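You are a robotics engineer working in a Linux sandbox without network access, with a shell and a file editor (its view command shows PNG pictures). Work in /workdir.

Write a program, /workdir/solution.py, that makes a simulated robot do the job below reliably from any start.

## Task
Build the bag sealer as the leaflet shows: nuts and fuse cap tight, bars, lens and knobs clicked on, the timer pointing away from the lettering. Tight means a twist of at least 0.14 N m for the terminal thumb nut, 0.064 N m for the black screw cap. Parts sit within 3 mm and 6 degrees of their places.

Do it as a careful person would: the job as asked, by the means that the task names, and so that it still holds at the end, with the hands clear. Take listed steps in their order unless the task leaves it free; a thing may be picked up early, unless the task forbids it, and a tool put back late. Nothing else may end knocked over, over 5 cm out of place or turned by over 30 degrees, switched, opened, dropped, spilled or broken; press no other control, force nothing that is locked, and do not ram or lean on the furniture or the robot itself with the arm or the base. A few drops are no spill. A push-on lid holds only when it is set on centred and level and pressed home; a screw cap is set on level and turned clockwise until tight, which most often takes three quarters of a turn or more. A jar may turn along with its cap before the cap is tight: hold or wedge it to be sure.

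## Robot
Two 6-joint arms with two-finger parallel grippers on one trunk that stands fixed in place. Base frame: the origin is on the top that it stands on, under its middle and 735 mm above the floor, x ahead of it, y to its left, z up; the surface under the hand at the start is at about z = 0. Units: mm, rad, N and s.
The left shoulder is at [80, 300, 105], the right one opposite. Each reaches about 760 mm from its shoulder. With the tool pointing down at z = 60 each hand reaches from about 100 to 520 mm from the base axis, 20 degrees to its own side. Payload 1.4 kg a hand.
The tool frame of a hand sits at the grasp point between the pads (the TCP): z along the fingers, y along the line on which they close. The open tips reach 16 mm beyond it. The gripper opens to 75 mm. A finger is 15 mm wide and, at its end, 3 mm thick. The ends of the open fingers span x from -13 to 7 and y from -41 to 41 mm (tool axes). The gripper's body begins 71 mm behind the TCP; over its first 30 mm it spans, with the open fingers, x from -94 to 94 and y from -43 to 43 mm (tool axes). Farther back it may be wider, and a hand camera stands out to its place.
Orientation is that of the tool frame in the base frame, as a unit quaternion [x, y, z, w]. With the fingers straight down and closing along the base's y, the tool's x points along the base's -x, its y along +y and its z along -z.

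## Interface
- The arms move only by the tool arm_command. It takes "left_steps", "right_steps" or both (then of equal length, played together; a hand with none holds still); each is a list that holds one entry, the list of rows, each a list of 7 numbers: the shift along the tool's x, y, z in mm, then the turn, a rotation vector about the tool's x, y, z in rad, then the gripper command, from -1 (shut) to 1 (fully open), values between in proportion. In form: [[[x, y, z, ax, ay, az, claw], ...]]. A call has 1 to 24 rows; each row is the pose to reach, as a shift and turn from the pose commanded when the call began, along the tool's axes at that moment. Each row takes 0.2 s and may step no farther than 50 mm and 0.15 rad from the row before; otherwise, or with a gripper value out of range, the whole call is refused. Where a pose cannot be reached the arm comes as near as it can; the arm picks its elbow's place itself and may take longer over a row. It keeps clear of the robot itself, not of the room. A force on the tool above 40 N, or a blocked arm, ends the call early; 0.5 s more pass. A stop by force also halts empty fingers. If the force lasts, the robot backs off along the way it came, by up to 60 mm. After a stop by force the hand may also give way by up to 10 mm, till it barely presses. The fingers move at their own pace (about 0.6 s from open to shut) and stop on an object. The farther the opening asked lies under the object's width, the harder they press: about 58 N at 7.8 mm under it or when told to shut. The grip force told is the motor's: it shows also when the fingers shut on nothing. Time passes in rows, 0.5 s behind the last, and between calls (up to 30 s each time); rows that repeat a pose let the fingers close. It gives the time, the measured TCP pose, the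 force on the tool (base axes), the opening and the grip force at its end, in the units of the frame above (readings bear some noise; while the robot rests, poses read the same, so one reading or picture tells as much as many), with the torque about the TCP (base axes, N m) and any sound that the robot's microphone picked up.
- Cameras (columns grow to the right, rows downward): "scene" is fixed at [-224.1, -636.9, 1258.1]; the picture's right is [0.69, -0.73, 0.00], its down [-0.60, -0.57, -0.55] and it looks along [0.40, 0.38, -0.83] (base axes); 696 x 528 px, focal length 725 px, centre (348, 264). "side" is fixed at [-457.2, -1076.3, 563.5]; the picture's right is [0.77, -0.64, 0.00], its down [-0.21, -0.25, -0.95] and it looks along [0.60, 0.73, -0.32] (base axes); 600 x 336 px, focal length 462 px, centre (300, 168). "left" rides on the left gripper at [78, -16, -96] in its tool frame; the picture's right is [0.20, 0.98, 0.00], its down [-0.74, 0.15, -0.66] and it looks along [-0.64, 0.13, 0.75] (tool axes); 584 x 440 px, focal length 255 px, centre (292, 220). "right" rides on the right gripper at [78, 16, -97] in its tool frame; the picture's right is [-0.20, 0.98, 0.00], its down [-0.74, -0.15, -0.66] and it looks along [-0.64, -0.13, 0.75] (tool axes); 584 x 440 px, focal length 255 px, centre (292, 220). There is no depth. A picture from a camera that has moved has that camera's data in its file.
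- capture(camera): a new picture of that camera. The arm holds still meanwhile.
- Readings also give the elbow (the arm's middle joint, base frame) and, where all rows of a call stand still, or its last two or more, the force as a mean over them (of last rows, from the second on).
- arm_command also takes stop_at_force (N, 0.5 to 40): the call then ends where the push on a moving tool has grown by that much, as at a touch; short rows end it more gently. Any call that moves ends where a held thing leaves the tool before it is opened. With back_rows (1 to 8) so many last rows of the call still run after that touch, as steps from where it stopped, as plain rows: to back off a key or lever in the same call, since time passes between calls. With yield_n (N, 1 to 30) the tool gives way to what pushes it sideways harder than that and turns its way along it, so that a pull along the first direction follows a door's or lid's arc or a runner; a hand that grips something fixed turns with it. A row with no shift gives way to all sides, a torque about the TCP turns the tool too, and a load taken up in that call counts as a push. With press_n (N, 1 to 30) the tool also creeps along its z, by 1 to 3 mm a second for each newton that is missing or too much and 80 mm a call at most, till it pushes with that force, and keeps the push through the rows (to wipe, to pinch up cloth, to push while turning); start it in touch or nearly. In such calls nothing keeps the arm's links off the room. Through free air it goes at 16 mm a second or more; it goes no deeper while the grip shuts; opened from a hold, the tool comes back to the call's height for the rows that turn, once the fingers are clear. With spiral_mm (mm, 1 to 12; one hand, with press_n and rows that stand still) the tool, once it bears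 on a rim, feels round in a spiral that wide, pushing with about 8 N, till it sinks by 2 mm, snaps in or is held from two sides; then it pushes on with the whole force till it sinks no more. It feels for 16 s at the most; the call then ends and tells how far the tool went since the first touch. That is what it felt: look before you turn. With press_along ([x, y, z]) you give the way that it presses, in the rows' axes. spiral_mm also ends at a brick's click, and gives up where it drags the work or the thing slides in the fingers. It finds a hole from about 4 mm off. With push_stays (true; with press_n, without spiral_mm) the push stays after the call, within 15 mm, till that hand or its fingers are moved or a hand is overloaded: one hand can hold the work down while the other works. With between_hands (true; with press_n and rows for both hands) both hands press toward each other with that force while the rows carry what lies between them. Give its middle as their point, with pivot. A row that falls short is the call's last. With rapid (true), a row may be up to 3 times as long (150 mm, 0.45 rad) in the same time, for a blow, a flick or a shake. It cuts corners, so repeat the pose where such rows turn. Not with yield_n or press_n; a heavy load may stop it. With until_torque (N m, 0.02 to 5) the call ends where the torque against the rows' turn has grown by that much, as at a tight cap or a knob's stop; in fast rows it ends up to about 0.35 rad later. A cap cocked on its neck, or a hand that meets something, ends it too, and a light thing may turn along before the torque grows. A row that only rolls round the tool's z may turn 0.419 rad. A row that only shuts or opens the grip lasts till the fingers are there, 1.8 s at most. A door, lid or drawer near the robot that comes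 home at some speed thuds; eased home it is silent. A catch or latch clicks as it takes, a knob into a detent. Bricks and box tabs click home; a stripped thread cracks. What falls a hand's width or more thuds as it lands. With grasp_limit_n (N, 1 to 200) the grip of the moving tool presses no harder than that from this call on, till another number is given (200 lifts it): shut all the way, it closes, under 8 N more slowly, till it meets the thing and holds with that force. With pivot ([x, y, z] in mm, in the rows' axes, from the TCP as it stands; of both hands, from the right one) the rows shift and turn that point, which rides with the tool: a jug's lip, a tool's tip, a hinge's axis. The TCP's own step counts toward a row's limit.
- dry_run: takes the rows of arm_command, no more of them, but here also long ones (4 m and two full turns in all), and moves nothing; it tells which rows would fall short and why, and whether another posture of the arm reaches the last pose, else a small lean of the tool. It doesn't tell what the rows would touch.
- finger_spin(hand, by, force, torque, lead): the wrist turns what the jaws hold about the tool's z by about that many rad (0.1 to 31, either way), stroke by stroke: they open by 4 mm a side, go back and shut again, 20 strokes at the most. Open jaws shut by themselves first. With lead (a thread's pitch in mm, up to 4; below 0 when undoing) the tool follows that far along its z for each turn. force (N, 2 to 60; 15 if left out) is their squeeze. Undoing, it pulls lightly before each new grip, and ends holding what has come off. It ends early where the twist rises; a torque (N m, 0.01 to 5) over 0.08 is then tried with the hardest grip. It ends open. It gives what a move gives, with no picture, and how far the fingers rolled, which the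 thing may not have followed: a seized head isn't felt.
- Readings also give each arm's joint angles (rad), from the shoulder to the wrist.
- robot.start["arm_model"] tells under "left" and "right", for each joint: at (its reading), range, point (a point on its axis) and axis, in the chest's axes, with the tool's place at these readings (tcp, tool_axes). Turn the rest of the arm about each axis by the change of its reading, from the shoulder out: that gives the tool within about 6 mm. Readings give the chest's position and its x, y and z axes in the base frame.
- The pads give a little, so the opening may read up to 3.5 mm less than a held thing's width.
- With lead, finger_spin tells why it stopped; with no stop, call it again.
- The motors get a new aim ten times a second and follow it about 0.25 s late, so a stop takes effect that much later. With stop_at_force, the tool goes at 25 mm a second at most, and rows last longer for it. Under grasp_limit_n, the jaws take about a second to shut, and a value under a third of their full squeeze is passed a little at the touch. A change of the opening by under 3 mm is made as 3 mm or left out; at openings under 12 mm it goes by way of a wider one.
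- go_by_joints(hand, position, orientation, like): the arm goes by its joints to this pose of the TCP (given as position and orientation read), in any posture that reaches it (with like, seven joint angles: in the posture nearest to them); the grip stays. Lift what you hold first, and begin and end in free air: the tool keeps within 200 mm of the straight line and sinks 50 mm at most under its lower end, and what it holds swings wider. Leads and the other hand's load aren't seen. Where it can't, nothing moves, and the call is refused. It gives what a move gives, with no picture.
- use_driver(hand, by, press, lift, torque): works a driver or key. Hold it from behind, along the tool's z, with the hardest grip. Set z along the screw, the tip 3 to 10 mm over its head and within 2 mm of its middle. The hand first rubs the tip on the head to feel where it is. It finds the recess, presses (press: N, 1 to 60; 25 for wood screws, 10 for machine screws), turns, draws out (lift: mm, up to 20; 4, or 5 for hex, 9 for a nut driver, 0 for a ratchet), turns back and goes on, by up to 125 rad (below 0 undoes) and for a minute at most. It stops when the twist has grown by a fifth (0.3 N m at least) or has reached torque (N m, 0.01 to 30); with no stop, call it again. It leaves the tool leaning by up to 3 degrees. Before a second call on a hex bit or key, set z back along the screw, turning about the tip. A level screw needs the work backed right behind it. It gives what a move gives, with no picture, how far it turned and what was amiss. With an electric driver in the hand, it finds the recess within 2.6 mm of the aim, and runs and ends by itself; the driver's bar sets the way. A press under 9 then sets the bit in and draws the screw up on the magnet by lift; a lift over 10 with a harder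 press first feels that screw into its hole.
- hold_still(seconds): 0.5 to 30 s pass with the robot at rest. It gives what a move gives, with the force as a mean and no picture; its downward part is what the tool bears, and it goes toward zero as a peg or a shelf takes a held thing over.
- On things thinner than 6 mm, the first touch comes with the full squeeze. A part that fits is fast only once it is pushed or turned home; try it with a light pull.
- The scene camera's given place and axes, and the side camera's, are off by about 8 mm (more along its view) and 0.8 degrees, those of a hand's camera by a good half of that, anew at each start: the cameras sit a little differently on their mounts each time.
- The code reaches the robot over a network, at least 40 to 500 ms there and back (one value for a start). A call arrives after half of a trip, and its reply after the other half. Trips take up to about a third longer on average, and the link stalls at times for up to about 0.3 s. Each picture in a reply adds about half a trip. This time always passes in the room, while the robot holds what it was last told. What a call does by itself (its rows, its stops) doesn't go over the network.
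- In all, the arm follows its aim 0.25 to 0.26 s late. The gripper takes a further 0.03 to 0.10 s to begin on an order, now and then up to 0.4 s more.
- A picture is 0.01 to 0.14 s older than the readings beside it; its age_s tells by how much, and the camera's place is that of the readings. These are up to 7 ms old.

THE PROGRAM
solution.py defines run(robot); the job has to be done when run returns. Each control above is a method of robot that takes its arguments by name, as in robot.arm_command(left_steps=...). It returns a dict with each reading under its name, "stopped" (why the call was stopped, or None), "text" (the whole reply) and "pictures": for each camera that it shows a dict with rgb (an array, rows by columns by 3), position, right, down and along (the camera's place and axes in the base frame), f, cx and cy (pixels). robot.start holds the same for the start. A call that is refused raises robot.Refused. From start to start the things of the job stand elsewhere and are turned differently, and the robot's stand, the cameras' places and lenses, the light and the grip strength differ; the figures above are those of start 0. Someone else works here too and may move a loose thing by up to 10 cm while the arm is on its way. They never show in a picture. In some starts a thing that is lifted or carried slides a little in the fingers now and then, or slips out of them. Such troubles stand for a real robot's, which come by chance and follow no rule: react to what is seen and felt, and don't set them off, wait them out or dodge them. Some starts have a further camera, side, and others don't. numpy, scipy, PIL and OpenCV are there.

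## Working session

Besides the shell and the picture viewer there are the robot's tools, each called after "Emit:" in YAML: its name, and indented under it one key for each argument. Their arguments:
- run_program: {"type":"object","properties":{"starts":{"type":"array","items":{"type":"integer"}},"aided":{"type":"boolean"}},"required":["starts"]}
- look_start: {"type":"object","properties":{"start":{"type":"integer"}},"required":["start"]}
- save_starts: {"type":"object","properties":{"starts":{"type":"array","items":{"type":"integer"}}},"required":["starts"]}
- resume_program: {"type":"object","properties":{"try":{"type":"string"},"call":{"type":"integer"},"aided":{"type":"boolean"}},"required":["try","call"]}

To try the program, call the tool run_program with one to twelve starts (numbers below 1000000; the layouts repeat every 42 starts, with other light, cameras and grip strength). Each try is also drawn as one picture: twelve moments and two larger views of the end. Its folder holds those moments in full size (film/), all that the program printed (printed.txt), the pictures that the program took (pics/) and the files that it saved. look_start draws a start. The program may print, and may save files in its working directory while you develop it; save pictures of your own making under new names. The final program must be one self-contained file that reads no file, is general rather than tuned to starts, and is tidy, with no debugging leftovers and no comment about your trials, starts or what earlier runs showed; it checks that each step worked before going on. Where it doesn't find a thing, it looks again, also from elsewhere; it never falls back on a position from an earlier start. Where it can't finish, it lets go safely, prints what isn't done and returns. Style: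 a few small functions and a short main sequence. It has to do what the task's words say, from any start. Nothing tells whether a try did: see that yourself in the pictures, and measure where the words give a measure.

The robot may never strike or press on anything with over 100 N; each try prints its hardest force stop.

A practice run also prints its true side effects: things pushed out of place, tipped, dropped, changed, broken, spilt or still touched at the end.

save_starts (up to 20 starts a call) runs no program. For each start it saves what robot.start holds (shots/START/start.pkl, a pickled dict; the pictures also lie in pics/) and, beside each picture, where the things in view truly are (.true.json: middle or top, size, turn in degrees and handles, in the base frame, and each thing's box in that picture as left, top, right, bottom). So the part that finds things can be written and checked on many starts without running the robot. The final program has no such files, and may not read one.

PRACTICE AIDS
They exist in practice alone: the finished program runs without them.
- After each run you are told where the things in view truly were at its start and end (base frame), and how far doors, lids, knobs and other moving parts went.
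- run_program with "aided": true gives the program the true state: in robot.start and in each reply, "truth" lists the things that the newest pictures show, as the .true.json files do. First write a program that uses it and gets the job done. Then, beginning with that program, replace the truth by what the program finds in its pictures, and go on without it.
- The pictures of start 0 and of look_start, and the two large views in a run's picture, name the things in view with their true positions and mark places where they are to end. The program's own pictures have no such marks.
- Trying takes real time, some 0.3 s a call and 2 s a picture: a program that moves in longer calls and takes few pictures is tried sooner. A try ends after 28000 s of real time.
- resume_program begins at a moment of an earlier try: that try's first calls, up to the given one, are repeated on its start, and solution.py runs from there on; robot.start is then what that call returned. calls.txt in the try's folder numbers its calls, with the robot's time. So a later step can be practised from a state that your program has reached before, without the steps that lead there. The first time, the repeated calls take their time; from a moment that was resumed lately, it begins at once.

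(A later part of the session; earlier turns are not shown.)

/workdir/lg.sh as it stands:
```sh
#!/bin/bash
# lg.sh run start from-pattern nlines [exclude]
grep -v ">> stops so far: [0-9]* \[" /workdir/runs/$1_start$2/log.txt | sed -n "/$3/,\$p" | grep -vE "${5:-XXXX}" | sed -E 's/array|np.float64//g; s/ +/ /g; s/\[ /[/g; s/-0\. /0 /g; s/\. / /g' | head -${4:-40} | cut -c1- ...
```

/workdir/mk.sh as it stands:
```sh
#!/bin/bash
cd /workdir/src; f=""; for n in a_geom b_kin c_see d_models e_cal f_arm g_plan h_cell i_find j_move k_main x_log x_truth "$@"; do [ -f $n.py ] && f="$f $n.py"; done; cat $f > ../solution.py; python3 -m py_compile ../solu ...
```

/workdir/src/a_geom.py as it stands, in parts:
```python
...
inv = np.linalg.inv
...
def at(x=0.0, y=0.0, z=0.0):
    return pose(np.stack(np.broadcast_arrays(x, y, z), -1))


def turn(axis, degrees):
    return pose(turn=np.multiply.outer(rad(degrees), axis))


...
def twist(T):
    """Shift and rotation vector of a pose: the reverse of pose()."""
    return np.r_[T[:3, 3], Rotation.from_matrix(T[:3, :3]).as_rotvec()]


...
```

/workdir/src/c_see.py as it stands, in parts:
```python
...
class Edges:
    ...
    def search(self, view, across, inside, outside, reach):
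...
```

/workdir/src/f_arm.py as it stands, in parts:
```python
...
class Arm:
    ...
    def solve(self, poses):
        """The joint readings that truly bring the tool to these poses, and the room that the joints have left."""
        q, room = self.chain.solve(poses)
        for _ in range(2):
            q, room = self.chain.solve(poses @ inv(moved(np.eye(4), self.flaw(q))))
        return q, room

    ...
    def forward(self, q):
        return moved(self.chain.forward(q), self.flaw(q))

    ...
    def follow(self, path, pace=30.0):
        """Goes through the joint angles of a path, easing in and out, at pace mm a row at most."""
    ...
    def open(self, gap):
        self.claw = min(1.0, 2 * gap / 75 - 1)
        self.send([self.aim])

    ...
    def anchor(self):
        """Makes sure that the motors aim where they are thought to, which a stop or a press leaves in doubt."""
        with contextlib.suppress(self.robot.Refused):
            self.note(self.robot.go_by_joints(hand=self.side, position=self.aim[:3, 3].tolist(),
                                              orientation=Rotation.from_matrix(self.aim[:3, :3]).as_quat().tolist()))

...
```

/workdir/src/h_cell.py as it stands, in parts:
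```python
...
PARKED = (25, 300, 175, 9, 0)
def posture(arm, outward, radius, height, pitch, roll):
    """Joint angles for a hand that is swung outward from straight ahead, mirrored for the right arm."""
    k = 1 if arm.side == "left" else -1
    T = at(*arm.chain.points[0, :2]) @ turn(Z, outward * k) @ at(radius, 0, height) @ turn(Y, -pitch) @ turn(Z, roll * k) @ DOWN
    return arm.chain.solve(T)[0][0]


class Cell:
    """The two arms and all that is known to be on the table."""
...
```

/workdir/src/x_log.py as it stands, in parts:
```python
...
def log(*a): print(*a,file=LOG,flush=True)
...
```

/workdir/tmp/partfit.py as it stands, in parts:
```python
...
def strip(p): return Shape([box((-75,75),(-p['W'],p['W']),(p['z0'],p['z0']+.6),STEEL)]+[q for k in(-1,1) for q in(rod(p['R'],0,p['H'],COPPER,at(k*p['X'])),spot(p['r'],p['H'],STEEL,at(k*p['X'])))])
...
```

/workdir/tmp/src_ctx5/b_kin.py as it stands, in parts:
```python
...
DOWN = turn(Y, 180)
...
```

```bash
cd /workdir && grep -h "heard" runs/023_start*/log.txt | sort | uniq -c | sort -rn | head; for s in 0 1 2 3; do grep -E "^stroke|  stroke" runs/023_start$s/log.txt | python3 -c "
import sys,re
for l in sys.stdin:
    if l.startswith('stroke'): print('\n'+l.strip(),end=': ')
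    else: print((l.split()[1]+':' if l.split()[1] not in ('30','15') else '')+'%d'%round(100*eval(re.search(r'torque (\[.*?\])',l)[1])[2]),end=' ')
"; done; echo; ./lg.sh 023 1 "TROUBLE the cap" 190 "settled|stops so far|locate|see h|measure|  stroke|still|down|RES|calib|tray|leaflet|^body|wiggled"
```

```text
     14       >> heard: snap ['heard']
      1       >> heard: thud ['heard']

stroke right 180.0 lean 8: 11 12 11 8 8 8 9 8 9 5 9 8 17 15 18 45:37 58:40 
stroke right 180.0 lean 8: 6 10 11 9 6 11 11 8 10 8 9 8 33 33 36 45:27 58:46 
stroke left 180.0 lean 8: 7 5 10 10 9 6 8 6 8 10 6 8 34 28 26 45:38 58:38 
stroke right 180.0 lean 0: 10 9 6 7 7 7 6 5 5 11 10 4 20 26 28 45:28 58:26 
stroke left 180.0 lean 0: 5 6 4 8 13 14 14 26 58:51 
stroke right 180.0 lean 7: 11 10 9 8 9 7 10 8 8 5 10 7 26 19 18 45:31 58:41 
stroke right 180.0 lean 7: 10 6 7 6 3 12 7 10 9 5 8 12 14 18 18 45:44 58:44 
stroke left 180.0 lean 8: 11 8 7 9 6 8 4 8 6 6 7 8 32 30 26 45:11 58:44 
stroke right 180.0 lean 7: 8 10 12 9 15 11 7 11 7 7 7 7 27 29 
stroke right 180.0 lean 15: 24 24 18 23 31 32 45:30 58:38 
TROUBLE the cap does not go in
 bore cap [0 34.8]
plan cap right take 0.2 on 9.2 direct inf spots 182 contact [0 0 20] tilt -90.0 inset 7
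 bore cap [86.1 0 ]
 gap 21.8 width 23 29.9
 TRUE cap (([341.5, 247.1, -65.2]), 89, (-65.0))
plan cap right take 2.1 on 3.6 direct 5.7 spots 0 contact [0 0 20] tilt -52.5 inset 11
 bore cap [0 -0.]
 gap 21.8 width 23 28.6
 miss [1.1 0.1 1.6] tilt 0.4 t 1762.3
 miss [0.8 0 1.1] tilt 1.0 t 1770.5
 miss [-0.3 0 -0.3] tilt 0.5 t 1786.5
 lined [0.1 0.1 32 ] tilt 0.5 F [0 -1.4 -1.5] gap 21.8
 lowered [-0.4 -0.2 23.6] tilt 0.9 F [-0.7 -5 -1 ] gap 21.8
 slid [-0.2 0.3 15.9] tilt 0.3 F [0.7 3.2 1.4] gap 21.8
 slid [0.2 -0.3 13.4] tilt 0.1 F [0.5 1 2.2] gap 21.8
 slid [0.3 -1.4 7.7] tilt 0.8 F [-0.8 -1.2 0.1] gap 21.8
 slid [-0.4 0.1 7.7] tilt 0.4 F [-0.4 2.4 0.9] gap 21.8
 looked [-1 0.6 7.5] tilt 0.4 F [-0.4 2.4 0.9] gap 21.8
 TRUE cap (([-0.8, -0.8, 6.9]), 1, (-166.0))
 inspect 0.55 0.63 [-0.4 0.1 5.4 0.1 0.3 0.1] [-0.1 0 4 -0.1 -0.5 0.7]
 TRUE cap (([0.1, -0.4, 3.9]), 0, (-165.0))
stroke left 180.0 lean 0
 TRUE cap (([0.1, -0.4, 3.9]), 0, (-165.0))
 TRUE cap (([0.1, -0.4, 2.9]), 0, (23.0))
 TRUE cap (([0.1, -0.4, 2.9]), 0, (-148.0))
 TRUE cap (([0.1, -0.4, 1.9]), 0, (42.0))
 TRUE cap (([0.1, -0.4, 0.9]), 0, (-127.0))
 TRUE cap (([0.1, -0.4, 0.9]), 0, (-165.0))
 TRUE cap (([0.1, -0.4, 0.9]), 0, (-165.0))
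 TRUE cap (([0.1, -0.4, 0.9]), 0, (-165.0))
 TRUE cap (([0.1, -0.4, 0.9]), 0, (-165.0))
 TRUE cap (([0.1, -0.4, 0.9]), 0, (-165.0))
== lever t 1955.1 cpu 161
plan lever left take 0.9 on 1.2 direct 2.2 spots 0 contact [60 0 3.5] tilt 0.0 inset 7
 gap 25.7 width 25.4 50.2
 miss [1.6 2.3 3.2 1.6 1.4 4.1] tilt 0.8 t 1983.3
 miss [0.6 0.8 1.8 0.6 0.6 1.8] tilt 0.1 t 1999.5
 miss [0.3 -0.1 1.6 0.3 -0.4 1.8] tilt 0.3 t 2006.0
 lined [0.3 -0.1 27.7] tilt 0.8 yaw -0.1 F [-1.3 -0.7 -2.3] gap 25.7
 lowered [-0.4 0.2 23 ] tilt 0.3 yaw -0.1 F [-1.3 -0.4 -0.1] gap 25.7
 slid [-0.9 0.1 14.4] tilt 0.4 yaw 0.0 F [-1.8 -0.5 -1.4] gap 25.7
 slid [-1.4 0 6.8] tilt 0.4 yaw -0.1 F [0.1 2.4 0.7] gap 25.7
 slid [-2.6 0.1 3.9] tilt 0.8 yaw 0.1 F [1.9 2.7 1.9] gap 25.7
 slid [-1.6 -0.2 3.1] tilt 0.8 yaw 0.1 F [1.9 -0.5 2.7] gap 25.7
 slid [-1.5 -0.1 3.1] tilt 0.8 yaw -0.0 F [2.1 1.4 4.3] gap 25.7
 slid [-1.7 0.1 2.7] tilt 0.8 yaw -0.1 F [1.8 1.7 1.9] gap 25.7
 looked [-1.2 -0.5 3.2] tilt 1.3 yaw 0.1 F [1.8 1.7 1.9] gap 25.7
 TRUE lever (([-2.5, -0.5, 1.2]), 8, (0.0))
 miss [2.9 3 0.3 2.9 2.3 1.8] tilt 1.8 t 2029.1
 miss [1.4 0.2 0.1 1.4 -0.4 0.8] tilt 0.8 t 2040.4
 miss [1 1 0.9 1 0.1 2.3] tilt 1.0 t 2056.6
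 miss [0.2 -1.1 0.6 0.2 -0.1 -0.5] tilt 0.9 t 2068.1
 miss [-0.3 -0.1 1.5 -0.3 -0.2 0 ] tilt 1.2 t 2074.8
 lined [0.8 -0.5 28.7] tilt 2.2 yaw -0.2 F [0.6 2.4 0.5] gap 25.7
 lowered [-0.2 -0.4 24 ] tilt 1.2 yaw 0.0 F [0.5 -1.3 -1.8] gap 25.7
 slid [-1.5 -0.9 15.4] tilt 0.5 yaw 0.1 F [-1.2 -1.1 -2.7] gap 25.7
 slid [-1.4 -0.9 7.5] tilt 0.4 yaw 0.1 F [-0.3 1.6 0 ] gap 25.7
 slid [1.3 -0.6 2.1] tilt 0.2 yaw 0.1 F [0.9 -0.7 0.8] gap 25.7
 slid [1.1 -0.5 2.1] tilt 0.1 yaw 0.1 F [2.4 2.6 5 ] gap 25.7
 looked [0.8 -0.3 1.2] tilt 0.3 yaw 0.2 F [2.4 2.6 5 ] gap 25.7
 TRUE lever (([0.7, -0.1, 1.2]), 10, (0.0))
 inspect 0.49 0.49 [0.8 -0.5 1.2 0.1 0.5 0.3] [1.9 0.9 -4.3 -0.5 -2.1 -0.4]
 TRUE lever (([0.7, -0.1, 1.2]), 10, (0.0))
== pin t 2086.7 cpu 165
plan pin right take 0.5 on 6.3 direct 6.8 spots 0 contact [0 0 11] tilt -97.5 inset 11
 gap 16.8 width 17.4 50.2
 miss [-2.2 -3 -2.6] tilt 0.8 t 2126.6
 miss [-0.4 -0.4 1 ] tilt 0.5 t 2142.8
 miss [-0.6 -0.1 -1.6] tilt 0.5 t 2154.2
 miss [-0.2 0.2 -0.5] tilt 0.1 t 2156.1
 lined [0.1 0.1 51.6] tilt 0.5 F [0.2 1.2 0.7] gap 16.8
 slid [1.6 1.9 46.6] tilt 0.3 F [0.4 1.5 0 ] gap 16.8
 slid [1.9 1.9 44.5] tilt 0.8 F [1.2 -2.2 0.5] gap 16.8
 slid [1.7 1.9 44.7] tilt 0.7 F [0 -2.8 1.7] gap 16.8
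 slid [1.5 2 44.6] tilt 0.8 F [0.6 -3.2 0.8] gap 16.8
 slid [1.6 1.8 44.8] tilt 1.0 F [1.6 -3 1.3] gap 16.8
 looked [1.6 1.7 45.2] tilt 1.1 F [1.6 -3 1.3] gap 16.8
 TRUE pin (([-0.5, -45.7, -4 ]), 33, (1.0))
 miss [-1.9 -2.3 0.3] tilt 0.5 t 2174.5
 miss [0.4 -0.9 1.3] tilt 1.0 t 2187.4
 miss [-0.5 -0.2 0.5] tilt 0.5 t 2190.8
 lined [0.8 0 50.6] tilt 0.6 F [0.8 -1.3 0.8] gap 16.8
 slid [2.6 2 46.1] tilt 0.3 F [0.6 1.6 -0.3] gap 16.8
 slid [2.6 2.1 44.8] tilt 0.9 F [0.8 -4.9 0.9] gap 16.8
 slid [2.4 2 44.8] tilt 0.9 F [0.7 4 1.1] gap 16.8
 slid [2.5 2.2 44.9] tilt 0.8 F [-0.3 1.2 1.4] gap 16.8
 looked [2.2 1.1 45.3] tilt 1.4 F [-0.3 1.2 1.4] gap 16.8
 TRUE pin (([-1.4, -46.1, -4 ]), 33, (1.0))
 miss [0 -0.3 -0.3] tilt 0.5 t 2207.6
 lined [0.3 0.2 51.4] tilt 0.5 F [0 2.2 -0.3] gap 16.8
 slid [1.9 0.9 46.6] tilt 0.5 F [0.9 0.5 -0.7] gap 16.8
 slid [3.2 1.8 45.4] tilt 0.5 F [1.2 -8.5 1.6] gap 16.8
 slid [3.8 2.7 45.1] tilt 0.7 F [0.7 -2.1 0.8] gap 16.8
 slid [3.6 2.4 44.7] tilt 0.7 F [0.6 -4.1 1.7] gap 16.8
 looked [5 2.1 45.7] tilt 1.1 F [0.6 -4.1 1.7] gap 16.8
 TRUE pin (([-1.4, -46.1, -6 ]), 33, (1.0))
 miss [-3.9 -4.4 1 ] tilt 0.8 t 2224.7
 miss [-4.1 -4.2 0.9] tilt 1.0 t 2241.4
 miss [0.7 0 1.4] tilt 0.9 t 2246.5
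 miss [0.1 -0.1 0.1] tilt 0.5 t 2248.4
 lined [0 0 51.] tilt 0.2 F [-0.2 2 0.5] gap 16.8
 slid [-1.4 0 47 ] tilt 0.2 F [-0.5 3.2 -0.2] gap 16.8
 slid [-1.6 -0.7 42.2] tilt 0.3 F [0.5 -2.8 0.9] gap 16.8
 slid [-1 0.1 42.4] tilt 0.1 F [-1 -4.7 2.2] gap 16.8
 slid [-2.2 0.4 20.2] tilt 0.4 F [-0.5 0.5 0.7] gap 16.8
 slid [-1.6 0.5 20 ] tilt 0.4 F [-1 -0.5 0.9] gap 16.8
 slid [-1.4 0.6 1.2] tilt 0.7 F [0.3 -3.9 0.3] gap 16.8
 slid [-1.1 0.5 1 ] tilt 0.5 F [-3 -0.5 0.9] gap 16.8
 looked [2.1 0 -2.1] tilt 17.3 F [-3 -0.5 0.9] gap 16.8
 TRUE pin (([0.2, -2.3, 0 ]), 32, (0.0))
 inspect 0.53 0.55 [-1 0.4 0.3 -0.4 -0.7 0.1] [-3.4 0.3 0 -0.3 9.1 0.8]
 TRUE pin (([0.2, -2.3, 0 ]), 31, (1.0))
== knob t 2271.6 cpu 171
plan knob right take 1.1 on 1.1 direct 2.2 spots 0 contact [0 0 26] tilt -30.0 inset 7
 gap 37.4 width 39 50.0
 base [0 0.6 0.1 0.1 0.4 0 ]
 base [0.3 0.9 0.2 0.4 0.4 -0.1]
 miss [1.9 -1.2 -2.7] tilt 2.0 t 2304.2
 base [0.7 1 0.4 0.4 0.3 -0.2]
 miss [-1.1 0.1 1 ] tilt 0.3 t 2310.8
 base [1 0.9 0.5 0.7 0.2 -0.2]
 miss [-0.3 0.1 1.9] tilt 0.4 t 2312.8
 lined [-1.4 0 14.7] tilt 1.1 F [-0.9 -0.4 -1 ] gap 37.4
 lowered [0.2 -0.1 9.3] tilt 0.5 F [-1.5 -1.4 -1.3] gap 37.4
 slid [-3.1 0.7 1 ] tilt 0.8 F [0 -0.6 -0.3] gap 37.4
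 base [1.1 0.9 0.5 0.7 0.4 0 ]
 looked [-1.2 0.2 1.5] tilt 0.8 F [0 -0.6 -0.3] gap 37.4
 TRUE knob (([-2.5, -0.9, 4.6]), 10, (121.0))
 swing 0.0 [0 0.4 0.2] [0.6, 0.0, -2.0]
 swing 1.5 [-0.6 1 3.8] [-0.6, 0.6, 1.4]
 swing 3.0 [-1 1.7 10 ] [0.7, 1.5, 6.1]
 swing 4.5 [-0.4 2.5 16.8] [-3.0, -3.7, 7.6]
 TRUE knob (([0.2, -1.9, 0.6]), 3, (121.0))
 push 10 [-0.7 2.5 -2.9] tilt 7.3 F [-0.5 -0.4 9.4] gap 37.4
 push 14 [-2.4 3.1 -5.1] tilt 6.6 F [-1.1 0.3 13.6] gap 37.4
 push 18 [-3.1 3.5 -6 ] tilt 6.3 F [-1.9 -1.8 17.4] gap 37.4
 push 22 [-3.6 3.2 -11.2] tilt 5.3 F [-1.7 -0.2 18.6] gap 37.4
 push 26 [-4 1.4 -12.2] tilt 5.1 F [-3.6 0.4 24.2] gap 37.4
 >> heard: snap ['heard']
 push 30 [-4.2 2.7 -13 ] tilt 5.0 F [-1 -0.5 28.9] gap 37.4
 relaxed [0.4 0 -3.6] tilt 6.8 F [-0.6 -0.9 3.9] gap 37.4
 inspect 0.32 0.63 [-1.2 -0.5 -1.3 -1.8 2 0 ] [-1.4 0.4 -1.9 -0.6 0.1 -0.7]
 TRUE knob (([-2.5, -0.9, 0.6]), 9, (120.0))
end t 2344.8 cpu 174.670431129
```

```bash
cd /workdir
cat > src/e8.py <<'E'
def run(robot):
    rng=np.random.default_rng(int(abs(robot.start['left_position'][0])*10)); cell=Cell(robot); out=[]; t0=time.time()
    for arm in cell.arms:
        arm.anchor(); arm.follow([posture(arm,*PARKED)])
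    for arm in cell.arms:
        k=1 if arm.side=='left' else -1; n=0
        while n<330:
            a=rng.uniform(-100,60); r=rng.uniform(70,260) if n%3 else rng.uniform(260,430); z=rng.uniform(5,110)
            T=at(*arm.chain.points[0,:2])@turn(Z,a*k)@at(r,0,z)@turn(Z,rng.uniform(0,360))@turn(Y,rng.uniform(-60,60))@DOWN
            q,room=arm.chain.solve(T)
            if room[0]<.05 or T[0,3]<80: continue
            n+=1
            q0=posture(arm,*PARKED); P=arm.chain.forward(np.linspace(q0,q[0],7)[1:])
            rows=[[*map(float,twist(inv(arm.aim)@U)),1.0] for U in P]
            try: txt=robot.dry_run(**{arm.side+'_steps':[rows]})['text']
            except robot.Refused as e: txt='REFUSED '+str(e)
            out.append((arm.side,T,q[0],txt))
    pickle.dump(out,open('dry.pkl','wb')); log(time.time()-t0)
E
./mk.sh e8
```

```text
(no output)
```

Emit:
run_program:
  starts: [1,2]
  aided: true

```text
start 1: the program ran to its end; ended at 50 s after 664 calls; force stops 0; side effects: none; picture: runs/024_start1/film.png
truly, at the start (base frame, mm): sealer body middle [238.0, 60.0, 53.0], turned -115.0 degrees; white insulator bar middle [343.0, 398.0, 14.0], turned -91.0 degrees; heating strip middle [397.0, 396.0, 17.0], turned -91.0 degrees; brown non-stick cover middle [449.0, 395.0, 16.0], turned -91.0 degrees; return spring middle [259.0, 378.0, 27.0], turned -177.0 degrees; sealer arm middle [421.0, 110.0, 31.0], turned -81.0 degrees; red hinge pin middle [365.0, -349.0, 15.0], turned -7.0 degrees; terminal thumb nut middle [470.0, 314.0, 13.0], turned 84.0 degrees; terminal thumb nut middle [269.0, 491.0, 13.0], turned -137.0 degrees; clamp bar middle [405.0, -220.0, 21.0], turned -90.0 degrees; clamp bar middle [453.0, -220.0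, 21.0], turned -90.0 degrees; black push knob middle [440.0, -315.0, 23.0], turned -90.0 degrees; black screw cap middle [218.0, -200.0, 12.0], turned 180.0 degrees; orange lamp lens middle [288.0, -333.0, 14.0], turned -27.0 degrees; white timer knob middle [344.0, -189.0, 15.0], turned -135.0 degrees; sealer fittings tray middle [365.0, -255.0, 9.0], turned -90.0 degrees
truly, at the end (base frame, mm): sealer body middle [238.0, 60.0, 53.0], turned -115.0 degrees; white insulator bar middle [343.0, 398.0, 14.0], turned -91.0 degrees; heating strip middle [397.0, 396.0, 17.0], turned -91.0 degrees; brown non-stick cover middle [449.0, 395.0, 16.0], turned -91.0 degrees; return spring middle [259.0, 378.0, 27.0], turned -177.0 degrees; sealer arm middle [421.0, 110.0, 31.0], turned -81.0 degrees; red hinge pin middle [365.0, -349.0, 15.0], turned -7.0 degrees; terminal thumb nut middle [470.0, 314.0, 13.0], turned 84.0 degrees; terminal thumb nut middle [269.0, 491.0, 13.0], turned -137.0 degrees; clamp bar middle [405.0, -220.0, 21.0], turned -90.0 degrees; clamp bar middle [453.0, -220.0, 21.0], turned -90.0 degrees; black push knob middle [440.0, -315.0, 23.0], turned -90.0 degrees; black screw cap middle [218.0, -200.0, 12.0], turned 180.0 degrees; orange lamp lens middle [288.0, -333.0, 14.0], turned -27.0 degrees; white timer knob middle [344.0, -189.0, 15.0], turned -135.0 degrees; sealer parts tray middle [365.0, 397.0, 9.0], turned -91.0 degrees

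start 2: the program ran to its end; ended at 114 s after 664 calls; force stops 0; side effects: none; picture: runs/024_start2/film.png
truly, at the start (base frame, mm): sealer body middle [270.0, -28.0, 53.0], turned -93.0 degrees; white insulator bar middle [343.0, 285.0, 14.0], turned -90.0 degrees; heating strip middle [397.0, 285.0, 17.0], turned -90.0 degrees; brown non-stick cover middle [449.0, 285.0, 16.0], turned -90.0 degrees; return spring middle [259.0, 236.0, 27.0], turned 100.0 degrees; sealer arm middle [428.0, -22.0, 31.0], turned -89.0 degrees; red hinge pin middle [363.0, -437.0, 15.0], turned -116.0 degrees; terminal thumb nut middle [267.0, 357.0, 13.0], turned 134.0 degrees; terminal thumb nut middle [494.0, 363.0, 9.0], turned 100.0 degrees; clamp bar middle [405.0, -320.0, 21.0], turned -90.0 degrees; clamp bar middle [358.0, -323.0, 13.0], turned 63.0 degrees; black push knob middle [469.0, -411.0, 23.0], turned -92.0 degrees; black screw cap middle [441.0, -300.0, 18.0], turned -24.0 degrees; orange lamp lens middle [360.0, -241.0, 8.0], turned 9.0 degrees; white timer knob middle [294.0, -441.0, 15.0], turned 80.0 degrees; sealer parts tray middle [365.0, 285.0, 9.0], turned -90.0 degrees
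truly, at the end (base frame, mm): sealer body middle [270.0, -28.0, 53.0], turned -93.0 degrees; white insulator bar middle [343.0, 285.0, 14.0], turned -90.0 degrees; heating strip middle [397.0, 285.0, 17.0], turned -90.0 degrees; brown non-stick cover middle [449.0, 285.0, 16.0], turned -90.0 degrees; return spring middle [259.0, 236.0, 27.0], turned 100.0 degrees; sealer arm middle [428.0, -22.0, 31.0], turned -89.0 degrees; red hinge pin middle [363.0, -437.0, 15.0], turned -116.0 degrees; terminal thumb nut middle [267.0, 357.0, 13.0], turned 134.0 degrees; terminal thumb nut middle [494.0, 363.0, 9.0], turned 100.0 degrees; clamp bar middle [405.0, -320.0, 21.0], turned -90.0 degrees; clamp bar middle [358.0, -323.0, 13.0], turned 63.0 degrees; black push knob middle [469.0, -411.0, 23.0], turned -92.0 degrees; black screw cap middle [441.0, -300.0, 18.0], turned -24.0 degrees; orange lamp lens middle [360.0, -241.0, 8.0], turned 9.0 degrees; white timer knob middle [294.0, -441.0, 15.0], turned 80.0 degrees; sealer fittings tray middle [365.0, -355.0, 9.0], turned -90.0 degrees
```

```bash
cd /workdir && ls && wc -l src/*.py && cat mk.sh
```

```text
__pycache__
dev.py
kin.py
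lg.sh
mk.sh
mont.py
pics
runs
shots
sn.py
solution.py
src
start0
tmp
   152 src/a_geom.py
    62 src/b_kin.py
   205 src/c_see.py
    93 src/d_models.py
    42 src/e1.py
    10 src/e2.py
    27 src/e3.py
    36 src/e4.py
    23 src/e5.py
    29 src/e6.py
    15 src/e7.py
    18 src/e8.py
    15 src/e_cal.py
   193 src/f_arm.py
   209 src/g_plan.py
   142 src/h_cell.py
   222 src/i_find.py
   256 src/j_move.py
    90 src/k_main.py
    25 src/x_arm0.py
    56 src/x_core.py
    53 src/x_dev.py
    20 src/x_filter.py
    20 src/x_log.py
    58 src/x_truth.py
    94 src/x_vis0.py
  2165 total
#!/bin/bash
cd /workdir/src; f=""; for n in a_geom b_kin c_see d_models e_cal f_arm g_plan h_cell i_find j_move k_main x_log x_truth "$@"; do [ -f $n.py ] && f="$f $n.py"; done; cat $f > ../solution.py; python3 -m py_compile ../solution.py
```

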